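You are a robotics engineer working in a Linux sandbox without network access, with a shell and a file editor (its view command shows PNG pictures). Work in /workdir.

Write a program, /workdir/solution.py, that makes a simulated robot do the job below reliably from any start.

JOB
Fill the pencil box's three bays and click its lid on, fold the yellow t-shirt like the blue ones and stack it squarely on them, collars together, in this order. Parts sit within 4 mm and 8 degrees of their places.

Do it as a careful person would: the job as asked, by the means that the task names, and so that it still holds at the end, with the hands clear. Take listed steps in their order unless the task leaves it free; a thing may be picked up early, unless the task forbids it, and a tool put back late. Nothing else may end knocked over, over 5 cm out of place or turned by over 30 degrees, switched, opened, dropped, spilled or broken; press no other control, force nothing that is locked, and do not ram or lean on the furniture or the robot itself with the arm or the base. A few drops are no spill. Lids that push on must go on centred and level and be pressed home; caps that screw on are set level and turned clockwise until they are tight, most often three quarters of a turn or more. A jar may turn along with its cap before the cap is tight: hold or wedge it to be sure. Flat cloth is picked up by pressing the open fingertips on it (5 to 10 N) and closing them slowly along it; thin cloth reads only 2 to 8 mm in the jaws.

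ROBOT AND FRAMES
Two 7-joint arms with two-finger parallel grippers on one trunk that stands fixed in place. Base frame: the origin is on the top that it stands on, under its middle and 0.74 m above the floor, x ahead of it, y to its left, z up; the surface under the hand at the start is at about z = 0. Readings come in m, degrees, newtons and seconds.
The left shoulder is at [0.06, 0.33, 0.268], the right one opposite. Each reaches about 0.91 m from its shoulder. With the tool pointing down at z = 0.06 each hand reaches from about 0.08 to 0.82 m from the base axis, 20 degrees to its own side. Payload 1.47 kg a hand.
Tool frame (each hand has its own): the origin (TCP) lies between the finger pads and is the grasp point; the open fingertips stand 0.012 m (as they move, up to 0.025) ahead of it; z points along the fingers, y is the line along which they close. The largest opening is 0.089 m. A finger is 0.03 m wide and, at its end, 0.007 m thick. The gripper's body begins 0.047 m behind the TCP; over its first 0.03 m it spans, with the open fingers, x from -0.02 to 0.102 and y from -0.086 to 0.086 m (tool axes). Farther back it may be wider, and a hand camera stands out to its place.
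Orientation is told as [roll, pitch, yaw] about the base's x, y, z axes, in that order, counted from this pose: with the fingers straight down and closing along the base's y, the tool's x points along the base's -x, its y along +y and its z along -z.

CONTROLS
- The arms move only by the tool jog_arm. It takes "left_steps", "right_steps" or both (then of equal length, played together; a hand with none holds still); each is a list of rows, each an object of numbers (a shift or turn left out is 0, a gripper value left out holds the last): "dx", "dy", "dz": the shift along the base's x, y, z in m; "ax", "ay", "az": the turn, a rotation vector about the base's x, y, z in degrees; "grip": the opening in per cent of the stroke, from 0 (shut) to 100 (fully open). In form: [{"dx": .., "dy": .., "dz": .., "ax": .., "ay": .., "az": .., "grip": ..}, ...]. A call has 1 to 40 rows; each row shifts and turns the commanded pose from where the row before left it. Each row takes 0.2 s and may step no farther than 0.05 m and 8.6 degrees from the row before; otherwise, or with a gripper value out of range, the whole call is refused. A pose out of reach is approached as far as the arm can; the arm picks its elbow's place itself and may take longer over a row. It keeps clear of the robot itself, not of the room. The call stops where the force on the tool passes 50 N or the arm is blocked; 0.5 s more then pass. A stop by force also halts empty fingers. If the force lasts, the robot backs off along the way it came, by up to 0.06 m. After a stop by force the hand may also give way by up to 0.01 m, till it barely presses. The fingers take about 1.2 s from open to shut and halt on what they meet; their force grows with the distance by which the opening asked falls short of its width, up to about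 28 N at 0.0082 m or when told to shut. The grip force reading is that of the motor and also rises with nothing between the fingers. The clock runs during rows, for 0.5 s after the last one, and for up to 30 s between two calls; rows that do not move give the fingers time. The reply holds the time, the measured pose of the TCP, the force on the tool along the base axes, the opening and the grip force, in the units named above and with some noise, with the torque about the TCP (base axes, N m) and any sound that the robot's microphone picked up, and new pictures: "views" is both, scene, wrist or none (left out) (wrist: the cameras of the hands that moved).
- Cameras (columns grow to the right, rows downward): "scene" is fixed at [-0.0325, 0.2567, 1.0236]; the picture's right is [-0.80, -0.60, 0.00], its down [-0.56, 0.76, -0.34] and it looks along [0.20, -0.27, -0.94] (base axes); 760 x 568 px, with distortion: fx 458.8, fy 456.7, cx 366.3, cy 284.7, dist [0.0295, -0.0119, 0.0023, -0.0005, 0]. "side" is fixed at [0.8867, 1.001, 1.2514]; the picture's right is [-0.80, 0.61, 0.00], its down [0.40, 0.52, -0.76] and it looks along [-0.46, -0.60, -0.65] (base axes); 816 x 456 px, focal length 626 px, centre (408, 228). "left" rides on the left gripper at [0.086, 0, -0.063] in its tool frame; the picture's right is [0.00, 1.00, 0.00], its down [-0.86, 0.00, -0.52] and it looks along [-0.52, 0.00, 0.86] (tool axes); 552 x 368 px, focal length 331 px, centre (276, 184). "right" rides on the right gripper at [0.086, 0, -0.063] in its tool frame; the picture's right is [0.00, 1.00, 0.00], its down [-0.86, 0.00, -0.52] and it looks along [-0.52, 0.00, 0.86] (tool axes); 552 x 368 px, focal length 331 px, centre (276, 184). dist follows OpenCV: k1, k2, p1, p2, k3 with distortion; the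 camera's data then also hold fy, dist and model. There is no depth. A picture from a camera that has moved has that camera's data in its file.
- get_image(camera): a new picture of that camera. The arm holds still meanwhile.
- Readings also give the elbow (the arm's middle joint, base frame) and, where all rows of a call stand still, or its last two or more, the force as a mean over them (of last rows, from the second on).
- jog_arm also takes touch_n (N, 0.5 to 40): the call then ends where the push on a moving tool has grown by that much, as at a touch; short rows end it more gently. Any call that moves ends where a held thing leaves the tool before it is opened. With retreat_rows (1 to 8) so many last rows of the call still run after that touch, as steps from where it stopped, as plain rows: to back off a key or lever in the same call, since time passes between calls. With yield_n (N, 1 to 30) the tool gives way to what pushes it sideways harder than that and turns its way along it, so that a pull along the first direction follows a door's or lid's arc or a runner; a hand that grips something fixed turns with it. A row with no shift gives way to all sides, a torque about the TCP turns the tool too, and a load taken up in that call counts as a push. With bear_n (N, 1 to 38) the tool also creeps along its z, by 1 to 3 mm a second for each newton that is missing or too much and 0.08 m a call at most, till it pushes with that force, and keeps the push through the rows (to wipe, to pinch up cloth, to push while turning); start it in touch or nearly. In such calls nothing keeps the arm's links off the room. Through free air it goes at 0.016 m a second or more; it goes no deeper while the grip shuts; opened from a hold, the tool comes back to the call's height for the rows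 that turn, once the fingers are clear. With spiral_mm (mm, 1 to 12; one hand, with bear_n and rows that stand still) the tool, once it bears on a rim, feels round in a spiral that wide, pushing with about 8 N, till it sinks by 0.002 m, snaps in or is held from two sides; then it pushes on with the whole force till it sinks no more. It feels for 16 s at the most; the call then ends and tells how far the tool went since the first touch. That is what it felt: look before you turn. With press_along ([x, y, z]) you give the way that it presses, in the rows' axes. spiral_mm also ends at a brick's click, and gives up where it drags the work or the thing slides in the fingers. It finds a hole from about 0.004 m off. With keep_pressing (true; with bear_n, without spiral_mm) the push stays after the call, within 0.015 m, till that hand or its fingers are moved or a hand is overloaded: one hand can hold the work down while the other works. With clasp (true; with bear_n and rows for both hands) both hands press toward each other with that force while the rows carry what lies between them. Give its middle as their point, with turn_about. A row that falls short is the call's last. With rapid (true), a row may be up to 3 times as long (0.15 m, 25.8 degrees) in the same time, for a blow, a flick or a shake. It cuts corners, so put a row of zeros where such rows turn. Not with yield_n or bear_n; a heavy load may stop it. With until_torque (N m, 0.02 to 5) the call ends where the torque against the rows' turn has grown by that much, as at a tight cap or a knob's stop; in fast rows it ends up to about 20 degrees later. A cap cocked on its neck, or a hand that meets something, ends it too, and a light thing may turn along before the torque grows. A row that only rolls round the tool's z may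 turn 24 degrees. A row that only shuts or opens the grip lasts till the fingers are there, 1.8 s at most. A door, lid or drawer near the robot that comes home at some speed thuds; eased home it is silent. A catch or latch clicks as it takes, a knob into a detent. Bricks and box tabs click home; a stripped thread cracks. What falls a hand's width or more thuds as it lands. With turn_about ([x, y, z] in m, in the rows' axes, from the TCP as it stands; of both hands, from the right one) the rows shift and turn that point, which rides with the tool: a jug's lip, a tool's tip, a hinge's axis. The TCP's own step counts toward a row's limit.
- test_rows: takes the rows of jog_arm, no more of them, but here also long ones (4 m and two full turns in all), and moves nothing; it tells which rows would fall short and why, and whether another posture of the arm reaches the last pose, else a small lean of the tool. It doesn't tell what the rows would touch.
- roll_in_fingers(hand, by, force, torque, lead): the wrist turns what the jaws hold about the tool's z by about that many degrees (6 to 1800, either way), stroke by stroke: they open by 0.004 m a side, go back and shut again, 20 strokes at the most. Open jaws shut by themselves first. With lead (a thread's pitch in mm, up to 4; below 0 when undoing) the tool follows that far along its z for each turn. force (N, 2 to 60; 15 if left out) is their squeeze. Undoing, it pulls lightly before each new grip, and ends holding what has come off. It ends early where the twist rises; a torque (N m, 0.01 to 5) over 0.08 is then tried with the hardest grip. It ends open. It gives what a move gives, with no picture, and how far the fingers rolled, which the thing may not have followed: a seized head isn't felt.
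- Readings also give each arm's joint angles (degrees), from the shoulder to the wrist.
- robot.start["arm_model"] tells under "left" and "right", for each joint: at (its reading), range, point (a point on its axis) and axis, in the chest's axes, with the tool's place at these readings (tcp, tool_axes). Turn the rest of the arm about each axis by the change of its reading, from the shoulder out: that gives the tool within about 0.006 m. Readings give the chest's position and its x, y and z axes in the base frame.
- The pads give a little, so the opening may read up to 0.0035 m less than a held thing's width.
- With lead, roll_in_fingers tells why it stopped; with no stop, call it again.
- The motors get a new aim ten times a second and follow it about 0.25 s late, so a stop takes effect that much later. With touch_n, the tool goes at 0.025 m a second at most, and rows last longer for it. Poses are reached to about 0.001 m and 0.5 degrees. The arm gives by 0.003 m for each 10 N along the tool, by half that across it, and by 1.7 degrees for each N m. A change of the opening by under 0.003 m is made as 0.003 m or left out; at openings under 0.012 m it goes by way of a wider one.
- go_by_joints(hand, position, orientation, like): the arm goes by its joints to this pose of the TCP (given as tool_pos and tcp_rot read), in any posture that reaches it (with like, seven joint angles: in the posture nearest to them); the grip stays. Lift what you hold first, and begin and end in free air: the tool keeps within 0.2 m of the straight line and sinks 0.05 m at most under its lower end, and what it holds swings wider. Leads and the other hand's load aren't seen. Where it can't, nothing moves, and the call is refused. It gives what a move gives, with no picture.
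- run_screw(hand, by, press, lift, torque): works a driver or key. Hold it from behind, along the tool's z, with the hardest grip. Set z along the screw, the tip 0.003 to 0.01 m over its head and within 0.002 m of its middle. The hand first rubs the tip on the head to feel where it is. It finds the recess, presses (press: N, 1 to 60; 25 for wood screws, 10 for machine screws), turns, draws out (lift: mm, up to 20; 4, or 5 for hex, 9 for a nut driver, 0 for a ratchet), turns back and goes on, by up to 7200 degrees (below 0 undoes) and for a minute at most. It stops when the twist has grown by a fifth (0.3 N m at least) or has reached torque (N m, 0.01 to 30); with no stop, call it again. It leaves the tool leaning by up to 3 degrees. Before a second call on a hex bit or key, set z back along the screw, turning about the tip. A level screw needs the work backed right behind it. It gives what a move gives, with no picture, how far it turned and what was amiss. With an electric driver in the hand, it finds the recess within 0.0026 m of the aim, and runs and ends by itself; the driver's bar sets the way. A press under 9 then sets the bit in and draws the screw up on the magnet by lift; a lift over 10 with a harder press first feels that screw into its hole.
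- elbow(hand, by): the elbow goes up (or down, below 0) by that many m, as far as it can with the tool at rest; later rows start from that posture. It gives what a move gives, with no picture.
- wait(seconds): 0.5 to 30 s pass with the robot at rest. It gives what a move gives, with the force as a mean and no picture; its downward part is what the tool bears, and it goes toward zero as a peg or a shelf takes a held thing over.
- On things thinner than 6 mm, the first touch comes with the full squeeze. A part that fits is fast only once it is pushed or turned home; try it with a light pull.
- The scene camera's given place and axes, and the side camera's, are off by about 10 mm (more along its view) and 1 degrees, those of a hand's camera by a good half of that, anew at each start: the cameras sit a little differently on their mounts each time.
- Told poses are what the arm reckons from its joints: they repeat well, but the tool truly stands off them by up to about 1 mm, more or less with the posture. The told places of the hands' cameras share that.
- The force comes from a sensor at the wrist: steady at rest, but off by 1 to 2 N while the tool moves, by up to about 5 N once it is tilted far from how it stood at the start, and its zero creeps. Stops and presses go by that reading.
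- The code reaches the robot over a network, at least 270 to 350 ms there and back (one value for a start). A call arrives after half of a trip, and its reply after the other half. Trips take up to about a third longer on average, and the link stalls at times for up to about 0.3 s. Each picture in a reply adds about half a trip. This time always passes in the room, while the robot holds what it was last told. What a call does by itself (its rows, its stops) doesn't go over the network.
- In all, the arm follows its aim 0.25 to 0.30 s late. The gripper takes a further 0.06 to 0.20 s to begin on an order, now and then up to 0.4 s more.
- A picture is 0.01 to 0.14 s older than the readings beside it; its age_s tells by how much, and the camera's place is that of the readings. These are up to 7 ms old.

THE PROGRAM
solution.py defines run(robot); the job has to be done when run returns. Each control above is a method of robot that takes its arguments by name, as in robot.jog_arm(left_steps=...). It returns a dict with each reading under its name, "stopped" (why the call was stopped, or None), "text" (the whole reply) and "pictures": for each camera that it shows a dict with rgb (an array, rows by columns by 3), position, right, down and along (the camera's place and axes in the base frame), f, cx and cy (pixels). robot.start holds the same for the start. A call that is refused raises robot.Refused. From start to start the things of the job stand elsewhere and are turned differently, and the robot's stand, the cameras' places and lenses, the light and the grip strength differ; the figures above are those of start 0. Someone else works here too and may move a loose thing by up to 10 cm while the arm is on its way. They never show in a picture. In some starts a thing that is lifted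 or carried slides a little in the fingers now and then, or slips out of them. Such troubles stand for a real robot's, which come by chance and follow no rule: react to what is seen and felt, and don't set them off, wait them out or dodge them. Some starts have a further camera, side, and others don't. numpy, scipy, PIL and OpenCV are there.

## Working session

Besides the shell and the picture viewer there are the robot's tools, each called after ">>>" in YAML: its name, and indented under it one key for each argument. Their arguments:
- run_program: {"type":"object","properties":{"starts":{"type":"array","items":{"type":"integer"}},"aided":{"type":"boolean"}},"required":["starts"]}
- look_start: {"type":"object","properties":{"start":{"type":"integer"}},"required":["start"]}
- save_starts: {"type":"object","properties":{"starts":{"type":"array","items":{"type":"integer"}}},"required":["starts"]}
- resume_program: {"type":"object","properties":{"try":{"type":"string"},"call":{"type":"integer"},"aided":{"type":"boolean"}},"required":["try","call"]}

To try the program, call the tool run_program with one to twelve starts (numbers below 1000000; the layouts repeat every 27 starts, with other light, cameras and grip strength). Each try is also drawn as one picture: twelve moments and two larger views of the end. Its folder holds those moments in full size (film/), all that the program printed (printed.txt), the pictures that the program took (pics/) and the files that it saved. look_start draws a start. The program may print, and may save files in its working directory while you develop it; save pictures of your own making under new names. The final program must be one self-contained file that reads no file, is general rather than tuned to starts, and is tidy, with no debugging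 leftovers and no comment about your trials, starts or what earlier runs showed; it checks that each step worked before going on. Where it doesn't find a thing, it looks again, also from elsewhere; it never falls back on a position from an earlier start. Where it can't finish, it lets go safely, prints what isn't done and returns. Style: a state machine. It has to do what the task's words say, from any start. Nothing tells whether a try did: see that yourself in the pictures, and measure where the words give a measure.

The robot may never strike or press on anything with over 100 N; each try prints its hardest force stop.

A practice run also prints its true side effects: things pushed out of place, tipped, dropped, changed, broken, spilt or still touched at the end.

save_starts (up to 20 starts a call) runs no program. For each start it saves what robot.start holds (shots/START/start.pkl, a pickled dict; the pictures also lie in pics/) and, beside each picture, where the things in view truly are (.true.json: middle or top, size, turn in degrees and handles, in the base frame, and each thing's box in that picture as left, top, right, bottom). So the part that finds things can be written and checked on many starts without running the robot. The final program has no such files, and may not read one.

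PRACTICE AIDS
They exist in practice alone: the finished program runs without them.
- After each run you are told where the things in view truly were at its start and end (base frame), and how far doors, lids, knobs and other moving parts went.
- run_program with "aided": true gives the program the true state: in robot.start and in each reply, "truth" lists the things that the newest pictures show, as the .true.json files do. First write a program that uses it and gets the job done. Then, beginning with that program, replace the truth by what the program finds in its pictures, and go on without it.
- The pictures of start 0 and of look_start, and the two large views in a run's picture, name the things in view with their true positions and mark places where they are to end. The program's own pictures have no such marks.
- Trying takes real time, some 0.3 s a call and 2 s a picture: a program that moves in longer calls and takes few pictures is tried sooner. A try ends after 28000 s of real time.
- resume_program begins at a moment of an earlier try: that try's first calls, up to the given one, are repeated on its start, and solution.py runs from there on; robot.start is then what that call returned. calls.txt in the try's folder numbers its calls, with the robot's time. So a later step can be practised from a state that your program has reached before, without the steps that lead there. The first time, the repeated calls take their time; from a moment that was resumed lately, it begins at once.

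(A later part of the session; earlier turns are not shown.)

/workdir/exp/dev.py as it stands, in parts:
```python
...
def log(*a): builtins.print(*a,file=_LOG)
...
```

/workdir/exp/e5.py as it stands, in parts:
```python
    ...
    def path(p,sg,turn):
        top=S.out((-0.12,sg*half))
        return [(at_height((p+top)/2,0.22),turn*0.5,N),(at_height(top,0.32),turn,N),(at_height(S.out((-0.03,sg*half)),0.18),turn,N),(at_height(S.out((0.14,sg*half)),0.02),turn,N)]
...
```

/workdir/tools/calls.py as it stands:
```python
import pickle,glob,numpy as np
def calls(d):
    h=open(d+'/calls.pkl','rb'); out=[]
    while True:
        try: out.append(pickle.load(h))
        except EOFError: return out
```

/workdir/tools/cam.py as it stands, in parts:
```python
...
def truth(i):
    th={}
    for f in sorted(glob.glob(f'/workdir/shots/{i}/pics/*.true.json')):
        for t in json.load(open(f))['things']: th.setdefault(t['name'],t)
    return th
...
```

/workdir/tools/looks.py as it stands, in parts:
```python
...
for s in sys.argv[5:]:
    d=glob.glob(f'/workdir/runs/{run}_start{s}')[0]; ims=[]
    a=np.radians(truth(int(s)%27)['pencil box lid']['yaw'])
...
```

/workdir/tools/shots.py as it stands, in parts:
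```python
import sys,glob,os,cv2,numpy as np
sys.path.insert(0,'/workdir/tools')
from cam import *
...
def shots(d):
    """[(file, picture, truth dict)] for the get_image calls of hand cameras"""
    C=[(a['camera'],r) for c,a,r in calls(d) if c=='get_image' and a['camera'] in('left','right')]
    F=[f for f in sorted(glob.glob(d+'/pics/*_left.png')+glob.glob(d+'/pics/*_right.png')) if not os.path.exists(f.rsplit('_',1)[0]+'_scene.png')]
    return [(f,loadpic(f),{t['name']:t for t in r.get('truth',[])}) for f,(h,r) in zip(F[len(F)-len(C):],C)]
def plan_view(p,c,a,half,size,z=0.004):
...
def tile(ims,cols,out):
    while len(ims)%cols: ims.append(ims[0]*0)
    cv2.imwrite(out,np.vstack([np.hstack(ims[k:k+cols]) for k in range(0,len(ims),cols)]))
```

>>> run_program:
  starts: [1,2,4,7,5,6,0,3,8,12,13,26]
  aided: true

```text
start 1: the program ran to its end; ended at 288 s after 117 calls; force stops 0; side effects: none; picture: runs/020_start1/film.png
truly, at the start (base frame, m): pencil box middle [0.292, 0.092, 0.007], turned 159.0 degrees; flat highlighter middle [0.244, -0.025, 0.014], turned 135.0 degrees; small glue stick middle [0.234, -0.085, 0.016], turned 135.0 degrees; school eraser middle [0.393, -0.113, 0.008], turned -132.0 degrees; pencil box lid middle [0.166, -0.102, 0.019], turned 135.0 degrees; yellow t-shirt middle [-0.073, 0.165, 0.032], its own corners (two of the hem, then the upper outer ends) [[-0.01, 0.213, 0.001], [-0.065, 0.166, 0.001], [-0.169, 0.219, 0.001], [0.015, 0.132, 0.001]], the middle of its top edge [-0.155, 0.137, 0.005], 21% lying open; school things board middle [0.202, -0.067, 0.006], turned 135.0 degrees
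truly, at the end (base frame, m): pencil box middle [0.292, 0.092, 0.007], turned 159.0 degrees; flat highlighter middle [0.244, -0.025, 0.014], turned 135.0 degrees; small glue stick middle [0.234, -0.085, 0.016], turned 135.0 degrees; school eraser middle [0.393, -0.113, 0.008], turned -132.0 degrees; pencil box lid middle [0.166, -0.102, 0.019], turned 135.0 degrees; yellow t-shirt middle [-0.253, 0.535, 0.062], its own corners (two of the hem, then the upper outer ends) [[-0.304, 0.432, 0.08], [-0.343, 0.452, 0.061], [-0.278, 0.57, 0.057], [-0.233, 0.542, 0.06]], the middle of its top edge [-0.3, 0.476, 0.071], 25% lying open; folded t-shirt middle [-0.278, 0.524, 0.037], turned 137.0 degrees; shirt board middle [-0.278, 0.517, 0.003], turned 136.0 degrees

start 2: the program ran to its end; ended at 398 s after 162 calls; force stops 0; side effects: none; picture: runs/020_start2/film.png
truly, at the start (base frame, m): pencil box middle [0.315, 0.091, 0.007], turned 128.0 degrees; flat highlighter middle [0.246, -0.029, 0.014], turned 133.0 degrees; small glue stick middle [0.234, -0.088, 0.016], turned 133.0 degrees; school eraser middle [0.186, 0.107, 0.008], turned -40.0 degrees; pencil box lid middle [0.166, -0.104, 0.019], turned 133.0 degrees; yellow t-shirt middle [-0.058, 0.177, 0.032], its own corners (two of the hem, then the upper outer ends) [[-0.001, 0.233, 0.001], [-0.05, 0.179, 0.001], [-0.16, 0.218, 0.001], [0.034, 0.156, 0.001]], the middle of its top edge [-0.136, 0.139, 0.005], 21% lying open; school things board middle [0.203, -0.07, 0.006], turned 133.0 degrees
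truly, at the end (base frame, m): pencil box middle [0.315, 0.091, 0.007], turned 128.0 degrees; flat highlighter middle [0.246, -0.029, 0.014], turned 133.0 degrees; small glue stick middle [0.234, -0.088, 0.016], turned 133.0 degrees; school eraser middle [0.186, 0.107, 0.008], turned -40.0 degrees; pencil box lid middle [0.166, -0.104, 0.019], turned 133.0 degrees; yellow t-shirt middle [-0.276, 0.509, 0.063], its own corners (two of the hem, then the upper outer ends) [[-0.364, 0.443, 0.064], [-0.419, 0.541, 0.009], [-0.255, 0.559, 0.07], [-0.222, 0.44, 0.071]], the middle of its top edge [-0.347, 0.5, 0.072], 27% lying open; folded t-shirt middle [-0.279, 0.515, 0.037], turned 131.0 degrees; folded t-shirt middle [-0.288, 0.507, 0.016], turned 129.0 degrees; shirt board middle [-0.281, 0.507, 0.003], turned 130.0 degrees

start 4: the program ran to its end; ended at 335 s after 125 calls; force stops 0; side effects: none; picture: runs/020_start4/film.png
truly, at the start (base frame, m): pencil box middle [0.295, 0.096, 0.007], turned 136.0 degrees; flat highlighter middle [0.244, -0.025, 0.014], turned 135.0 degrees; small glue stick middle [0.234, -0.085, 0.016], turned 135.0 degrees; school eraser middle [0.335, -0.057, 0.011], turned -130.0 degrees; pencil box lid middle [0.166, -0.103, 0.019], turned 135.0 degrees; yellow t-shirt middle [-0.043, 0.179, 0.032], its own corners (two of the hem, then the upper outer ends) [[0.013, 0.235, 0.001], [-0.035, 0.181, 0.001], [-0.145, 0.22, 0.001], [0.049, 0.158, 0.001]], the middle of its top edge [-0.121, 0.141, 0.005], 21% lying open; school things board middle [0.202, -0.067, 0.006], turned 135.0 degrees
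truly, at the end (base frame, m): pencil box middle [0.295, 0.096, 0.007], turned 136.0 degrees; flat highlighter middle [0.244, -0.025, 0.014], turned 135.0 degrees; small glue stick middle [0.234, -0.085, 0.016], turned 135.0 degrees; school eraser middle [0.335, -0.057, 0.011], turned -130.0 degrees; pencil box lid middle [0.166, -0.103, 0.019], turned 135.0 degrees; yellow t-shirt middle [-0.229, 0.564, 0.063], its own corners (two of the hem, then the upper outer ends) [[-0.285, 0.451, 0.064], [-0.314, 0.488, 0.067], [-0.256, 0.599, 0.056], [-0.188, 0.514, 0.057]], the middle of its top edge [-0.273, 0.528, 0.07], 25% lying open; school things board middle [0.202, -0.067, 0.006], turned 135.0 degrees; folded t-shirt middle [-0.264, 0.553, 0.037], turned 131.0 degrees; folded t-shirt middle [-0.272, 0.547, 0.016], turned 128.0 degrees; shirt board middle [-0.265, 0.546, 0.003], turned 129.0 degrees

start 7: the program ran to its end; ended at 351 s after 143 calls; force stops 0; side effects: none; picture: runs/020_start7/film.png
truly, at the start (base frame, m): pencil box middle [0.327, 0.03, 0.007], turned 148.0 degrees; flat highlighter middle [0.247, -0.021, 0.014], turned 131.0 degrees; small glue stick middle [0.232, -0.08, 0.016], turned 131.0 degrees; school eraser middle [0.138, -0.196, 0.008], turned -161.0 degrees; pencil box lid middle [0.164, -0.093, 0.019], turned 131.0 degrees; yellow t-shirt middle [-0.112, 0.158, 0.032], its own corners (two of the hem, then the upper outer ends) [[-0.043, 0.198, 0.001], [-0.104, 0.158, 0.001], [-0.2, 0.225, 0.001], [-0.029, 0.114, 0.001]], the middle of its top edge [-0.197, 0.142, 0.005], 20% lying open; school things board middle [0.202, -0.06, 0.006], turned 131.0 degrees
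truly, at the end (base frame, m): pencil box middle [0.327, 0.03, 0.007], turned 148.0 degrees; flat highlighter middle [0.247, -0.021, 0.014], turned 131.0 degrees; small glue stick middle [0.232, -0.08, 0.016], turned 131.0 degrees; school eraser middle [0.138, -0.196, 0.008], turned -161.0 degrees; pencil box lid middle [0.164, -0.093, 0.019], turned 131.0 degrees; yellow t-shirt middle [-0.267, 0.517, 0.064], its own corners (two of the hem, then the upper outer ends) [[-0.333, 0.453, 0.065], [-0.369, 0.488, 0.075], [-0.291, 0.596, 0.075], [-0.227, 0.512, 0.058]], the middle of its top edge [-0.304, 0.462, 0.07], 25% lying open; school things board middle [0.202, -0.06, 0.006], turned 131.0 degrees; folded t-shirt middle [-0.277, 0.513, 0.037], turned 131.0 degrees; folded t-shirt middle [-0.284, 0.506, 0.016], turned 129.0 degrees; shirt board middle [-0.278, 0.506, 0.003], turned 130.0 degrees

start 5: the program ran to its end; ended at 343 s after 130 calls; force stops 0; side effects: none; picture: runs/020_start5/film.png
truly, at the start (base frame, m): pencil box middle [0.331, 0.006, 0.007], turned 127.0 degrees; flat highlighter middle [0.281, -0.071, 0.014], turned 130.0 degrees; small glue stick middle [0.265, -0.13, 0.016], turned 130.0 degrees; school eraser middle [0.477, -0.009, 0.008], turned 132.0 degrees; pencil box lid middle [0.197, -0.142, 0.019], turned 130.0 degrees; yellow t-shirt middle [-0.071, 0.142, 0.032], its own corners (two of the hem, then the upper outer ends) [[-0.004, 0.185, 0.001], [-0.063, 0.143, 0.001], [-0.162, 0.204, 0.001], [0.015, 0.102, 0.001]], the middle of its top edge [-0.155, 0.121, 0.005], 20% lying open; school things board middle [0.235, -0.109, 0.006], turned 130.0 degrees
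truly, at the end (base frame, m): pencil box middle [0.331, 0.006, 0.007], turned 127.0 degrees; flat highlighter middle [0.281, -0.071, 0.014], turned 130.0 degrees; small glue stick middle [0.265, -0.13, 0.016], turned 130.0 degrees; school eraser middle [0.477, -0.009, 0.008], turned 132.0 degrees; pencil box lid middle [0.197, -0.142, 0.019], turned 130.0 degrees; yellow t-shirt middle [-0.238, 0.504, 0.064], its own corners (two of the hem, then the upper outer ends) [[-0.308, 0.395, 0.063], [-0.32, 0.454, 0.067], [-0.268, 0.576, 0.069], [-0.156, 0.506, 0.061]], the middle of its top edge [-0.3, 0.45, 0.088], 23% lying open; folded t-shirt middle [-0.257, 0.494, 0.037], turned 135.0 degrees; folded t-shirt middle [-0.264, 0.484, 0.016], turned 132.0 degrees; shirt board middle [-0.26, 0.485, 0.003], turned 133.0 degrees; school things board middle [0.235, -0.109, 0.006], turned 130.0 degrees

start 6: the program ran to its end; ended at 345 s after 131 calls; force stops 0; side effects: none; picture: runs/020_start6/film.png
truly, at the start (base frame, m): pencil box middle [0.326, 0.038, 0.007], turned 130.0 degrees; flat highlighter middle [0.15, 0.045, 0.008], turned -108.0 degrees; small glue stick middle [0.269, -0.12, 0.016], turned 135.0 degrees; school eraser middle [0.343, -0.112, 0.014], turned -114.0 degrees; pencil box lid middle [0.202, -0.138, 0.019], turned 135.0 degrees; yellow t-shirt middle [-0.004, 0.153, 0.032], its own corners (two of the hem, then the upper outer ends) [[0.059, 0.202, 0.001], [0.004, 0.154, 0.001], [-0.101, 0.204, 0.001], [0.086, 0.122, 0.001]], the middle of its top edge [-0.085, 0.123, 0.005], 20% lying open; school things board middle [0.237, -0.102, 0.006], turned 135.0 degrees
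truly, at the end (base frame, m): pencil box middle [0.326, 0.038, 0.007], turned 130.0 degrees; flat highlighter middle [0.15, 0.045, 0.008], turned -108.0 degrees; small glue stick middle [0.269, -0.12, 0.016], turned 135.0 degrees; school eraser middle [0.343, -0.112, 0.014], turned -114.0 degrees; pencil box lid middle [0.202, -0.138, 0.019], turned 135.0 degrees; yellow t-shirt middle [-0.225, 0.505, 0.063], its own corners (two of the hem, then the upper outer ends) [[-0.27, 0.394, 0.073], [-0.352, 0.482, 0.073], [-0.266, 0.535, 0.062], [-0.203, 0.494, 0.056]], the middle of its top edge [-0.298, 0.471, 0.065], 26% lying open; folded t-shirt middle [-0.235, 0.499, 0.037], turned 123.0 degrees; folded t-shirt middle [-0.243, 0.493, 0.016], turned 120.0 degrees; shirt board middle [-0.237, 0.492, 0.003], turned 122.0 degrees

start 0: the program ran to its end; ended at 411 s after 167 calls; force stops 0; side effects: none; picture: runs/020_start0/film.png
truly, at the start (base frame, m): pencil box middle [0.347, -0.022, 0.007], turned 134.0 degrees; flat highlighter middle [0.23, -0.311, 0.008], turned -16.0 degrees; small glue stick middle [0.304, -0.155, 0.016], turned 135.0 degrees; school eraser middle [0.422, -0.204, 0.008], turned 176.0 degrees; pencil box lid middle [0.237, -0.173, 0.019], turned 135.0 degrees; yellow t-shirt middle [0.015, 0.129, 0.032], its own corners (two of the hem, then the upper outer ends) [[0.068, 0.188, 0.001], [0.022, 0.131, 0.001], [-0.089, 0.164, 0.001], [0.108, 0.113, 0.001]], the middle of its top edge [-0.061, 0.086, 0.005], 20% lying open; school things board middle [0.272, -0.138, 0.006], turned 135.0 degrees
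truly, at the end (base frame, m): pencil box middle [0.347, -0.022, 0.007], turned 134.0 degrees; flat highlighter middle [0.23, -0.311, 0.008], turned -16.0 degrees; small glue stick middle [0.304, -0.155, 0.016], turned 135.0 degrees; school eraser middle [0.422, -0.204, 0.008], turned 176.0 degrees; pencil box lid middle [0.237, -0.173, 0.019], turned 135.0 degrees; yellow t-shirt middle [-0.186, 0.476, 0.065], its own corners (two of the hem, then the upper outer ends) [[-0.221, 0.347, 0.061], [-0.299, 0.401, 0.07], [-0.194, 0.537, 0.062], [-0.145, 0.475, 0.062]], the middle of its top edge [-0.226, 0.431, 0.066], 26% lying open; school things board middle [0.272, -0.138, 0.006], turned 135.0 degrees; folded t-shirt middle [-0.21, 0.472, 0.037], turned 140.0 degrees; folded t-shirt middle [-0.214, 0.457, 0.016], turned 137.0 degrees; shirt board middle [-0.211, 0.463, 0.003], turned 139.0 degrees

start 3: the program ran to its end; ended at 354 s after 141 calls; force stops 0; side effects: none; picture: runs/020_start3/film.png
truly, at the start (base frame, m): pencil box middle [0.405, 0.004, 0.007], turned 144.0 degrees; flat highlighter middle [0.315, -0.085, 0.014], turned 138.0 degrees; small glue stick middle [0.307, -0.146, 0.016], turned 138.0 degrees; school eraser middle [0.216, -0.301, 0.008], turned -61.0 degrees; pencil box lid middle [0.241, -0.167, 0.019], turned 138.0 degrees; yellow t-shirt middle [0.05, 0.131, 0.032], its own corners (two of the hem, then the upper outer ends) [[0.11, 0.182, 0.001], [0.057, 0.132, 0.001], [-0.049, 0.18, 0.001], [0.14, 0.102, 0.001]], the middle of its top edge [-0.031, 0.099, 0.005], 21% lying open; school things board middle [0.274, -0.13, 0.006], turned 138.0 degrees
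truly, at the end (base frame, m): pencil box middle [0.405, 0.004, 0.007], turned 144.0 degrees; flat highlighter middle [0.315, -0.085, 0.014], turned 138.0 degrees; small glue stick middle [0.307, -0.146, 0.016], turned 138.0 degrees; school eraser middle [0.216, -0.301, 0.008], turned -61.0 degrees; pencil box lid middle [0.241, -0.167, 0.019], turned 138.0 degrees; yellow t-shirt middle [-0.188, 0.445, 0.06], its own corners (two of the hem, then the upper outer ends) [[-0.225, 0.329, 0.039], [-0.339, 0.41, 0.033], [-0.332, 0.433, 0.057], [-0.048, 0.437, 0.047]], the middle of its top edge [-0.154, 0.404, 0.061], 31% lying open; school things board middle [0.274, -0.13, 0.006], turned 138.0 degrees; folded t-shirt middle [-0.199, 0.458, 0.037], turned 117.0 degrees; folded t-shirt middle [-0.204, 0.449, 0.016], turned 114.0 degrees; shirt board middle [-0.202, 0.451, 0.003], turned 116.0 degrees

start 8: the program ran to its end; ended at 317 s after 127 calls; force stops 0; side effects: none; picture: runs/020_start8/film.png
truly, at the start (base frame, m): pencil box middle [0.372, -0.002, 0.007], turned 123.0 degrees; flat highlighter middle [0.31, -0.092, 0.014], turned 132.0 degrees; small glue stick middle [0.296, -0.151, 0.016], turned 132.0 degrees; school eraser middle [0.453, -0.139, 0.008], turned -69.0 degrees; pencil box lid middle [0.228, -0.165, 0.019], turned 132.0 degrees; yellow t-shirt middle [0.049, 0.165, 0.032], its own corners (two of the hem, then the upper outer ends) [[0.108, 0.219, 0.001], [0.057, 0.167, 0.001], [-0.051, 0.211, 0.001], [0.14, 0.14, 0.001]], the middle of its top edge [-0.03, 0.13, 0.005], 20% lying open; school things board middle [0.265, -0.132, 0.006], turned 132.0 degrees
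truly, at the end (base frame, m): pencil box middle [0.372, -0.002, 0.007], turned 123.0 degrees; flat highlighter middle [0.31, -0.092, 0.014], turned 132.0 degrees; small glue stick middle [0.296, -0.151, 0.016], turned 132.0 degrees; school eraser middle [0.453, -0.139, 0.008], turned -69.0 degrees; pencil box lid middle [0.228, -0.165, 0.019], turned 132.0 degrees; yellow t-shirt middle [-0.197, 0.467, 0.065], its own corners (two of the hem, then the upper outer ends) [[-0.233, 0.361, 0.059], [-0.262, 0.381, 0.078], [-0.232, 0.527, 0.061], [-0.114, 0.473, 0.075]], the middle of its top edge [-0.206, 0.416, 0.069], 26% lying open; school things board middle [0.265, -0.132, 0.006], turned 132.0 degrees; folded t-shirt middle [-0.214, 0.464, 0.037], turned 150.0 degrees; folded t-shirt middle [-0.212, 0.448, 0.016], turned 147.0 degrees; shirt board middle [-0.213, 0.457, 0.003], turned 149.0 degrees

start 12: the program ran to its end; ended at 324 s after 127 calls; force stops 0; side effects: none; picture: runs/020_start12/film.png
truly, at the start (base frame, m): pencil box middle [0.257, 0.474, 0.007], turned -124.0 degrees; flat highlighter middle [0.314, 0.384, 0.014], turned -140.0 degrees; small glue stick middle [0.373, 0.369, 0.016], turned -140.0 degrees; school eraser middle [0.117, 0.459, 0.008], turned -4.0 degrees; pencil box lid middle [0.385, 0.3, 0.019], turned -140.0 degrees; yellow t-shirt middle [0.143, 0.033, 0.032], its own corners (two of the hem, then the upper outer ends) [[0.103, 0.102, 0.001], [0.143, 0.041, 0.001], [0.079, -0.056, 0.001], [0.186, 0.118, 0.001]], the middle of its top edge [0.162, -0.052, 0.005], 20% lying open
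truly, at the end (base frame, m): pencil box middle [0.257, 0.474, 0.007], turned -124.0 degrees; flat highlighter middle [0.314, 0.384, 0.014], turned -140.0 degrees; small glue stick middle [0.373, 0.369, 0.016], turned -140.0 degrees; school eraser middle [0.117, 0.459, 0.008], turned -4.0 degrees; pencil box lid middle [0.385, 0.3, 0.019], turned -140.0 degrees; yellow t-shirt middle [-0.248, -0.125, 0.063], its own corners (two of the hem, then the upper outer ends) [[-0.112, -0.146, 0.06], [-0.177, -0.183, 0.068], [-0.274, -0.176, 0.064], [-0.232, -0.094, 0.062]], the middle of its top edge [-0.173, -0.166, 0.061], 25% lying open; school things board middle [0.353, 0.338, 0.006], turned -140.0 degrees; folded t-shirt middle [-0.239, -0.137, 0.037], turned -117.0 degrees; folded t-shirt middle [-0.225, -0.136, 0.016], turned -120.0 degrees; shirt board middle [-0.232, -0.135, 0.003], turned -118.0 degrees

start 13: the program ran to its end; ended at 385 s after 159 calls; force stops 0; side effects: none; picture: runs/020_start13/film.png
truly, at the start (base frame, m): pencil box middle [0.199, 0.456, 0.007], turned -115.0 degrees; flat highlighter middle [0.308, 0.385, 0.014], turned -135.0 degrees; small glue stick middle [0.368, 0.375, 0.016], turned -135.0 degrees; school eraser middle [0.346, 0.17, 0.008], turned -163.0 degrees; pencil box lid middle [0.385, 0.308, 0.019], turned -135.0 degrees; yellow t-shirt middle [0.135, 0.065, 0.032], its own corners (two of the hem, then the upper outer ends) [[0.088, 0.13, 0.001], [0.134, 0.073, 0.001], [0.078, -0.029, 0.001], [0.17, 0.153, 0.001]], the middle of its top edge [0.161, -0.018, 0.005], 21% lying open; school things board middle [0.35, 0.343, 0.006], turned -135.0 degrees
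truly, at the end (base frame, m): pencil box middle [0.199, 0.456, 0.007], turned -115.0 degrees; flat highlighter middle [0.308, 0.385, 0.014], turned -135.0 degrees; small glue stick middle [0.368, 0.375, 0.016], turned -135.0 degrees; school eraser middle [0.371, 0.177, 0.008], turned -123.0 degrees; pencil box lid middle [0.385, 0.308, 0.019], turned -135.0 degrees; yellow t-shirt middle [-0.25, -0.123, 0.064], its own corners (two of the hem, then the upper outer ends) [[-0.15, -0.186, 0.078], [-0.196, -0.228, 0.067], [-0.279, -0.153, 0.06], [-0.194, -0.064, 0.057]], the middle of its top edge [-0.206, -0.176, 0.093], 25% lying open; school things board middle [0.35, 0.343, 0.006], turned -135.0 degrees; folded t-shirt middle [-0.261, -0.139, 0.037], turned -139.0 degrees; folded t-shirt middle [-0.255, -0.147, 0.016], turned -142.0 degrees; shirt board middle [-0.255, -0.14, 0.003], turned -140.0 degrees

start 26: the program ran to its end; ended at 339 s after 130 calls; force stops 0; side effects: none; picture: runs/020_start26/film.png
truly, at the start (base frame, m): pencil box middle [0.293, 0.501, 0.007], turned -150.0 degrees; flat highlighter middle [0.204, 0.523, 0.008], turned 40.0 degrees; small glue stick middle [0.438, 0.446, 0.016], turned -135.0 degrees; school eraser middle [0.6, 0.401, 0.008], turned 77.0 degrees; pencil box lid middle [0.456, 0.378, 0.019], turned -135.0 degrees; yellow t-shirt middle [0.208, 0.117, 0.032], its own corners (two of the hem, then the upper outer ends) [[0.156, 0.177, 0.001], [0.207, 0.125, 0.001], [0.159, 0.018, 0.001], [0.236, 0.207, 0.001]], the middle of its top edge [0.24, 0.036, 0.005], 20% lying open
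truly, at the end (base frame, m): pencil box middle [0.293, 0.501, 0.007], turned -150.0 degrees; flat highlighter middle [0.204, 0.523, 0.008], turned 40.0 degrees; small glue stick middle [0.438, 0.446, 0.016], turned -135.0 degrees; school eraser middle [0.6, 0.401, 0.008], turned 77.0 degrees; pencil box lid middle [0.456, 0.378, 0.019], turned -135.0 degrees; yellow t-shirt middle [-0.192, -0.056, 0.062], its own corners (two of the hem, then the upper outer ends) [[-0.091, -0.089, 0.076], [-0.145, -0.159, 0.06], [-0.263, -0.135, 0.014], [-0.176, -0.028, 0.058]], the middle of its top edge [-0.148, -0.101, 0.068], 29% lying open; folded t-shirt middle [-0.188, -0.07, 0.037], turned -134.0 degrees; folded t-shirt middle [-0.178, -0.074, 0.016], turned -136.0 degrees; shirt board middle [-0.181, -0.07, 0.003], turned -135.0 degrees; school things board middle [0.421, 0.414, 0.006], turned -135.0 degrees
```

```bash
cd /workdir && cat > tools/lg.sh <<'E'
#!/bin/bash
r=$1; shift
for s in "$@"; do echo == $s; grep -v '^  #.*real [0-9.]* ([0-9]*) t=[0-9.None]*  ' /workdir/runs/${r}_start$s/log.txt | grep -v "shirt {" | grep -v "${X:-PLANS}" | grep -v '^    \|^  File\|^$\|^PILE (\|^During\|^Traceback' | sed -e 's/array//g' -e 's/\([0-9]\.[0-9][0-9][0-9]\)[0-9]*/\1/g' | cut -c1-190; done
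E
chmod +x tools/lg.sh; tools/lg.sh 020 1 2 4 7 5 6 0 3 8 12 13 26; ls runs/020_start1/pics | grep png | tr '\n' ' '
```

```text
== 1
  #9 go_by_joints was refused: it found no way there; nothing moved
  #11 go_by_joints was refused: it found no way there; nothing moved
COLLAR [([0.307, 0.045]), ([ 0.319, -0.07 ])] area 0.105 cuffs [([0.262, 0.253]), ([ 0.315, -0.236])]
FLAP 0 0.38 [0.024 0.018] -5.675 fold 0.317
COLLAR [([0.44 , 0.055]), ([ 0.437, -0.05 ])] area 0.143 cuffs [([0.353, 0.207]), ([ 0.328, -0.198])]
FLAP 0 0.42 [-0.022  0.007] -4.192 fold 0.422
SIDE [([0.013, 0.13 ]), ([0.347, 0.184])]
SIDE [([ 0.023, -0.12 ]), ([ 0.313, -0.174])]
HALF 0.425 [([0.388, 0.07 ]), ([ 0.383, -0.081])] 0.207 [[0.07, 0.079, 0.081, 0.085], [-0.061, -0.083, -0.088, -0.094]]
PACKET (-0.479, 0.252, 134.0 deg) [0.218 0.182] 0.958
LINE [0.064 0.035] 91.749
PACKET (-0.457, 0.316, -136.0 deg) [0.219 0.186] 0.958
LINE [0.003 0.007] 1.749
PACKET (-0.266, 0.522, -132.8 deg) [0.239 0.179] 0.940
ONPILE [ 0.002 -0.   ] 1.500
== 2
COLLAR [([0.297, 0.047]), ([ 0.303, -0.044])] area 0.099 cuffs [([0.252, 0.24 ]), ([ 0.305, -0.233])]
FLAP 1 0.42 [0.035 0.02 ] -4.621 fold 0.303
COLLAR [([0.373, 0.065]), ([ 0.384, -0.03 ])] area 0.121 cuffs [([0.298, 0.194]), ([ 0.242, -0.198])]
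FLAP 1 0.46 [0.007 0.011] -3.997 fold 0.369
COLLAR [([0.371, 0.071]), ([ 0.382, -0.033])] area 0.118 cuffs [([0.297, 0.196]), ([ 0.311, -0.176])]
SIDE [([0.289, 0.176])]
SIDE [([0.014, 0.111])]
SIDE [([ 0.313, -0.168])]
SIDE [([ 0.036, -0.14 ])]
HALF 0.390 [([0.345, 0.061]), ([ 0.362, -0.067])] 0.190 [[0.087, 0.085, 0.066, 0.067], [-0.083, -0.114, -0.112, -0.078]]
SETBACK the hands cannot reach the shirt as it lies
HALF 0.390 [(0.358, 0)] 0.153 [[0.087, 0.084, 0.066, 0.067], [-0.083, -0.114, -0.111, -0.078]]
PACKET (-0.485, 0.299, 134.0 deg) [0.179 0.218] 0.881
LINE [0.018 0.021] 87.749
PACKET (-0.477, 0.326, -151.2 deg) [0.181 0.218] 0.893
LINE [-0.006  0.006] 13.000
PACKET (-0.478, 0.328, -148.5 deg) [0.18  0.217] 0.895
LINE [-0.007  0.004] 10.249
PACKET (-0.293, 0.505, -157.2 deg) [0.214 0.202] 0.894
ONPILE [ 0.017 -0.005] -18.999
== 4
COLLAR [([0.308, 0.052]), ([ 0.312, -0.056])] area 0.106 cuffs [([0.286, 0.258]), ([ 0.317, -0.231])]
FLAP 2 0.46 [0.009 0.003] -2.573 fold 0.312
COLLAR [([0.422, 0.063]), ([ 0.424, -0.038])] area 0.139 cuffs [([0.337, 0.195]), ([ 0.344, -0.189])]
FLAP 2 0.38 [-0.013  0.005] 0.339 fold 0.405
SIDE [([0.014, 0.125]), ([0.337, 0.164])]
SIDE [([ 0.017, -0.126]), ([ 0.338, -0.18 ])]
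HALF 0.428 [(0.395, 0)] 0.191 [[0.073, 0.083, 0.083, 0.082], [-0.072, -0.085, -0.088, -0.091]]
PACKET (-0.491, 0.253, 147.5 deg) [0.212 0.179] 0.959
LINE [0.098 0.075] 72.75
PACKET (-0.476, 0.374, -140.8 deg) [0.212 0.18 ] 0.960
LINE [ 0.009 -0.008] 0.999
PACKET (-0.245, 0.545, -132.8 deg) [0.235 0.173] 0.952
ONPILE [0.002 0.011] 7.000
== 7
COLLAR [([0.288, 0.042]), ([ 0.299, -0.065])] area 0.099 cuffs [([0.24 , 0.242]), ([ 0.305, -0.231])]
FLAP 3 0.38 [0.044 0.022] -4.821 fold 0.299
COLLAR [([0.424, 0.049]), ([ 0.42 , -0.047])] area 0.136 cuffs [([0.306, 0.206]), ([ 0.303, -0.206])]
FLAP 3 0.42 [-0.003  0.003] -0.893 fold 0.404
SIDE [([0.304, 0.184])]
SIDE [([0.062, 0.135])]
SIDE [([ 0.28 , -0.182])]
SIDE [([ 0.037, -0.151])]
HALF 0.407 [(0.372, 0)] 0.170 [[0.068, 0.087, 0.097, 0.103], [-0.066, -0.09, -0.09, -0.086]]
PACKET (-0.483, 0.254, 136.3 deg) [0.199 0.193] 0.872
LINE [0.049 0.056] 85.499
PACKET (-0.481, 0.324, -143.2 deg) [0.206 0.191] 0.875
LINE [0.    0.004] 4.999
PACKET (-0.280, 0.512, -143.2 deg) [0.221 0.191] 0.843
ONPILE [ 0.006 -0.002] -4.999
== 5
COLLAR [([0.299, 0.06 ]), ([ 0.303, -0.051])] area 0.101 cuffs [([0.273, 0.244]), ([ 0.294, -0.237])]
FLAP 4 0.42 [0.034 0.005] -2.030 fold 0.303
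COLLAR [([0.396, 0.054]), ([ 0.4  , -0.024])] area 0.127 cuffs [([0.319, 0.192]), ([ 0.305, -0.191])]
FLAP 4 0.46 [-0.008  0.002] -1.841 fold 0.380
COLLAR [([0.4  , 0.053]), ([ 0.399, -0.042])] area 0.128 cuffs [([0.328, 0.185]), ([ 0.303, -0.187])]
SIDE [([0.022, 0.135]), ([0.32 , 0.165])]
SIDE [([ 0.003, -0.119]), ([ 0.297, -0.17 ])]
HALF 0.414 [(0.384, 0)] 0.177 [[0.065, 0.084, 0.081, 0.079], [-0.076, -0.082, -0.082, -0.088]]
PACKET (-0.522, 0.260, 143.5 deg) [0.196 0.169] 0.926
LINE [ 0.075 -0.019] 80.750
PACKET (-0.456, 0.298, -137.2 deg) [0.2   0.165] 0.945
LINE [ 0.002 -0.001] 1.500
PACKET (-0.252, 0.486, -132.5 deg) [0.223 0.161] 0.956
ONPILE [0.005 0.007] 3.250
== 6
COLLAR [([0.296, 0.045]), ([ 0.303, -0.058])] area 0.101 cuffs [([0.248, 0.239]), ([ 0.299, -0.238])]
FLAP 5 0.46 [0.036 0.01 ] -3.754 fold 0.303
COLLAR [([0.405, 0.059]), ([ 0.407, -0.039])] area 0.128 cuffs [([0.297, 0.201]), ([ 0.321, -0.185])]
FLAP 5 0.38 [-0.016  0.002] -2.800 fold 0.395
COLLAR [([0.413, 0.045]), ([ 0.408, -0.049])] area 0.130 cuffs [([0.302, 0.202]), ([ 0.336, -0.193])]
SIDE [([0.008, 0.114]), ([0.298, 0.18 ])]
SIDE [([ 0.008, -0.125]), ([ 0.329, -0.169])]
HALF 0.413 [([0.373, 0.081]), ([ 0.377, -0.071])] 0.201 [[0.069, 0.089, 0.096, 0.095], [-0.064, -0.085, -0.09, -0.093]]
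PACKET (-0.486, 0.276, 139.5 deg) [0.201 0.194] 0.951
LINE [0.053 0.058] 72.499
PACKET (-0.472, 0.347, -150.2 deg) [0.204 0.196] 0.941
LINE [0.003 0.006] 2.249
PACKET (-0.236, 0.504, -146.5 deg) [0.222 0.188] 0.906
ONPILE [-0.    -0.002] 1.500
== 0
COLLAR [([0.282, 0.045]), ([ 0.289, -0.073])] area 0.095 cuffs [([0.235, 0.235]), ([ 0.27 , -0.245])]
FLAP 6 0.38 [0.052 0.028] -4.191 fold 0.288
COLLAR [([0.41 , 0.051]), ([ 0.405, -0.032])] area 0.129 cuffs [([0.323, 0.203]), ([ 0.302, -0.216])]
FLAP 6 0.42 [-0.003  0.007] -0.254 fold 0.395
COLLAR [([0.415, 0.053]), ([ 0.411, -0.04 ])] area 0.130 cuffs [([0.323, 0.202]), ([ 0.305, -0.191])]
SIDE [([0.021, 0.123]), ([0.321, 0.176])]
  #78 go_by_joints was refused: it found no way there; nothing moved
SIDE [([ 0.034, -0.121]), ([ 0.315, -0.171])]
HALF 0.417 [(0.386, 0)] 0.180 [[0.084, 0.077, 0.079, 0.081], [-0.06, -0.093, -0.091, -0.091]]
SETBACK a pinch took no cloth
HALF 0.420 [(0.388, 0)] 0.183 [[0.085, 0.078, 0.081, 0.083], [-0.064, -0.093, -0.091, -0.09]]
PACKET (-0.497, 0.268, 128.2 deg) [0.206 0.176] 0.915
LINE [ 0.063 -0.09 ] 101.249
PACKET (-0.397, 0.257, -138.7 deg) [0.216 0.176] 0.922
LINE [ 0.006 -0.007] 8.249
PACKET (-0.391, 0.258, -132.0 deg) [0.215 0.177] 0.921
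LINE [ 0.001 -0.002] 1.499
PACKET (-0.200, 0.460, -126.2 deg) [0.237 0.167] 0.954
ONPILE [0.004 0.012] 4.250
== 3
COLLAR [([0.298, 0.049]), ([ 0.305, -0.057])] area 0.101 cuffs [([0.259, 0.241]), ([ 0.302, -0.236])]
FLAP 7 0.42 [0.032 0.007] -2.844 fold 0.304
COLLAR [([0.405, 0.048]), ([ 0.406, -0.033])] area 0.129 cuffs [([0.332, 0.194]), ([ 0.33 , -0.196])]
FLAP 7 0.46 [-0.011  0.009] -2.412 fold 0.399
COLLAR [([0.398, 0.051]), ([ 0.396, -0.04 ])] area 0.127 cuffs [([0.324, 0.194]), ([ 0.324, -0.187])]
SIDE [([0.013, 0.125]), ([0.315, 0.174])]
SIDE [([ 0.008, -0.125]), ([ 0.309, -0.171])]
HALF 0.396 [(0.370, 0)] 0.159 [[0.081, 0.09, 0.074, 0.064], [-0.073, -0.089, -0.093, -0.076]]
PACKET (-0.473, 0.243, 120.2 deg) [0.249 0.199] 0.765
LINE [0.066 0.071] 85.499
PACKET (-0.453, 0.334, -161.5 deg) [0.244 0.199] 0.790
LINE [ 0.008 -0.003] 7.250
PACKET (-0.450, 0.335, -159.0 deg) [0.247 0.2  ] 0.788
LINE [ 0.004 -0.002] 4.750
PACKET (-0.195, 0.451, -154.8 deg) [0.279 0.206] 0.776
ONPILE [0.005 0.004] -0.499
== 8
COLLAR [([0.298, 0.05 ]), ([ 0.299, -0.046])] area 0.099 cuffs [([0.249, 0.243]), ([ 0.287, -0.241])]
FLAP 8 0.46 [0.036 0.012] -2.366 fold 0.299
COLLAR [([0.41 , 0.067]), ([ 0.415, -0.02 ])] area 0.129 cuffs [([0.321, 0.195]), ([ 0.327, -0.177])]
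FLAP 8 0.38 [-0.017  0.005] -1.188 fold 0.403
SIDE [([0.325, 0.156])]
SIDE [([0.041, 0.131])]
SIDE [([ 0.315, -0.173])]
SIDE [([ 0.037, -0.146])]
HALF 0.408 [(0.379, 0)] 0.171 [[0.068, 0.094, 0.09, 0.093], [-0.057, -0.078, -0.089, -0.081]]
PACKET (-0.490, 0.284, 129.2 deg) [0.199 0.186] 0.852
LINE [ 0.02  -0.146] 109.999
PACKET (-0.351, 0.222, -119.3 deg) [0.205 0.188] 0.849
LINE [0.003 0.005] -1.500
PACKET (-0.211, 0.455, -118.3 deg) [0.231 0.188] 0.860
ONPILE [0.011 0.006] 2.499
== 12
COLLAR [([0.27 , 0.045]), ([ 0.273, -0.048])] area 0.090 cuffs [([0.221, 0.238]), ([ 0.259, -0.23 ])]
FLAP 9 0.38 [0.07  0.017] -5.843 fold 0.272
COLLAR [([0.388, 0.041]), ([ 0.366, -0.041])] area 0.120 cuffs [([0.311, 0.195]), ([ 0.282, -0.206])]
FLAP 9 0.42 [0.006 0.003] 2.125 fold 0.368
COLLAR [([0.403, 0.049]), ([ 0.397, -0.028])] area 0.128 cuffs [([0.319, 0.193]), ([ 0.313, -0.195])]
SIDE [([0.025, 0.132]), ([0.315, 0.171])]
SIDE [([ 0.002, -0.134]), ([ 0.299, -0.179])]
HALF 0.413 [([0.378, 0.077]), ([ 0.369, -0.071])] 0.201 [[0.078, 0.091, 0.094, 0.099], [-0.073, -0.079, -0.086, -0.09]]
PACKET (0.531, 0.120, 25.0 deg) [0.215 0.192] 0.915
LINE [0.304 0.178] -14.708
PACKET (0.262, -0.108, 12.3 deg) [0.217 0.19 ] 0.915
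LINE [-0.001  0.   ] -1.958
PACKET (-0.233, -0.129, -30.8 deg) [0.223 0.181] 0.933
ONPILE [0.006 0.008] -4.000
== 13
COLLAR [([0.286, 0.061]), ([ 0.288, -0.051])] area 0.098 cuffs [([0.245, 0.237]), ([ 0.277, -0.243])]
FLAP 10 0.42 [0.053 0.015] -3.964 fold 0.288
COLLAR [([0.375, 0.052]), ([ 0.378, -0.028])] area 0.123 cuffs [([0.29 , 0.198]), ([ 0.258, -0.21 ])]
FLAP 10 0.46 [ 0.003 -0.004] 0.622 fold 0.367
COLLAR [([0.388, 0.048]), ([ 0.384, -0.051])] area 0.124 cuffs [([0.314, 0.188]), ([ 0.266, -0.196])]
SIDE [([0.306, 0.168])]
SIDE [([0.021, 0.127])]
SIDE [([ 0.306, -0.164])]
SIDE [([ 0.013, -0.142])]
HALF 0.399 [([0.358, 0.078]), ([ 0.358, -0.079])] 0.194 [[0.065, 0.114, 0.089, 0.077], [-0.073, -0.096, -0.097, -0.081]]
PACKET (0.525, 0.102, 29.0 deg) [0.202 0.213] 0.870
LINE [0.295 0.161] -18.675
PACKET (0.263, -0.109, 9.0 deg) [0.203 0.213] 0.872
LINE [-0.001 -0.   ] 1.324
PACKET (-0.248, -0.139, -49.5 deg) [0.219 0.199] 0.851
ONPILE [0.01  0.012] -0.499
== 26
COLLAR [([0.281, 0.02 ]), ([ 0.289, -0.066])] area 0.095 cuffs [([0.217, 0.234]), ([ 0.289, -0.236])]
FLAP 11 0.46 [0.062 0.033] -9.718 fold 0.289
COLLAR [([0.394, 0.057]), ([ 0.394, -0.045])] area 0.122 cuffs [([0.303, 0.188]), ([ 0.3  , -0.182])]
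FLAP 11 0.38 [-0.009  0.016] -1.822 fold 0.381
COLLAR [([0.418, 0.041]), ([ 0.399, -0.046])] area 0.130 cuffs [([0.343, 0.172]), ([ 0.28 , -0.222])]
SIDE [([0.058, 0.129]), ([0.336, 0.151])]
SIDE [([ 0.029, -0.141]), ([ 0.286, -0.19 ])]
HALF 0.422 [(0.392, 0)] 0.185 [[0.087, 0.096, 0.094, 0.096], [-0.068, -0.084, -0.089, -0.093]]
PACKET (0.547, 0.107, 32.8 deg) [0.21  0.208] 0.881
LINE [0.318 0.162] -22.425
PACKET (0.261, -0.106, 12.0 deg) [0.21  0.207] 0.889
LINE [-0.002  0.002] -1.675
PACKET (-0.185, -0.072, -51.5 deg) [0.229 0.204] 0.884
ONPILE [ 0.014 -0.002] -8.249
000_left.png 000_right.png 000_scene.png 000_side.png 005_left.png 009_left.png 024_left.png 024_scene.png 030_left.png 043_left.png 043_right.png 043_scene.png 044_left.png 044_right.png 044_scene.png 051_left.png 065_left.png 065_right.png 065_scene.png 066_left.png 066_right.png 066_scene.png 073_left.png 083_left.png 083_right.png 083_scene.png 090_right.png 097_left.png 097_right.png 097_scene.png 104_right.png 116_left.png 116_right.png 116_scene.png 122_left.png 131_left.png 137_left.png 137_scene.png 142_left.png 
```

```bash
cd /workdir && rm -f view/a.png view/b.png;  SEL='slice(4,5)' COLS=6 python3 tools/looks.py view/a.png 300 0.27 020 1 2 4 7 5 6 0 3 8 12 13 26; cat > tools/stage.py <<'E'
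"""stage.py out size cols run 'TAG:index:half:z,...' starts : the picture taken just before the log line TAG"""
import sys,re; sys.path.insert(0,'/workdir/tools')
from shots import *
out,size,cols,run,tags=sys.argv[1],int(sys.argv[2]),int(sys.argv[3]),sys.argv[4],sys.argv[5].split(',')
ims=[]
for s in sys.argv[6:]:
    d=f'/workdir/runs/{run}_start{s}'; S=shots(d); C=calls(d); hand=[a['camera'] in('left','right') for c,a,r in C if c=='get_image']
    marks=[];n=-1;g=0
    for l in open(d+'/log.txt'):
        if 'get_image real' in l: n+=hand[g]; g+=1
        elif re.match('[A-Z]+',l): marks.append((l.split()[0],n))
    a=np.radians(135 if truth(int(s)%27)['pencil box lid']['yaw']>0 else -135)
    for t in tags:
        tag,i,half,z=t.split(':')
        try: f,p,T=S[[n for m,n in marks if m==tag][int(i)]]; y=T['yellow t-shirt']
        except (IndexError,KeyError): ims.append(np.zeros((size,size,3),np.uint8)); continue
        c=np.mean(y['corners'],0)[:2]*0.5+0.5*np.array(y['centre'][:2])
        im,px=plan_view(p,c,a,float(half),size,float(z))
        cv2.putText(im,'%s %s top %.3f'%(s,os.path.basename(f)[:5],y['top_z']),(2,12),0,.45,(0,0,255),1); ims.append(im)
tile(ims,cols,out)
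E
python3 tools/stage.py view/b.png 290 6 020 HALF:0:0.24:0.008,PACKET:0:0.16:0.012,ONPILE:0:0.16:0.055 1 4 5 6 0 12 26 7
```

```text
(no output)
```

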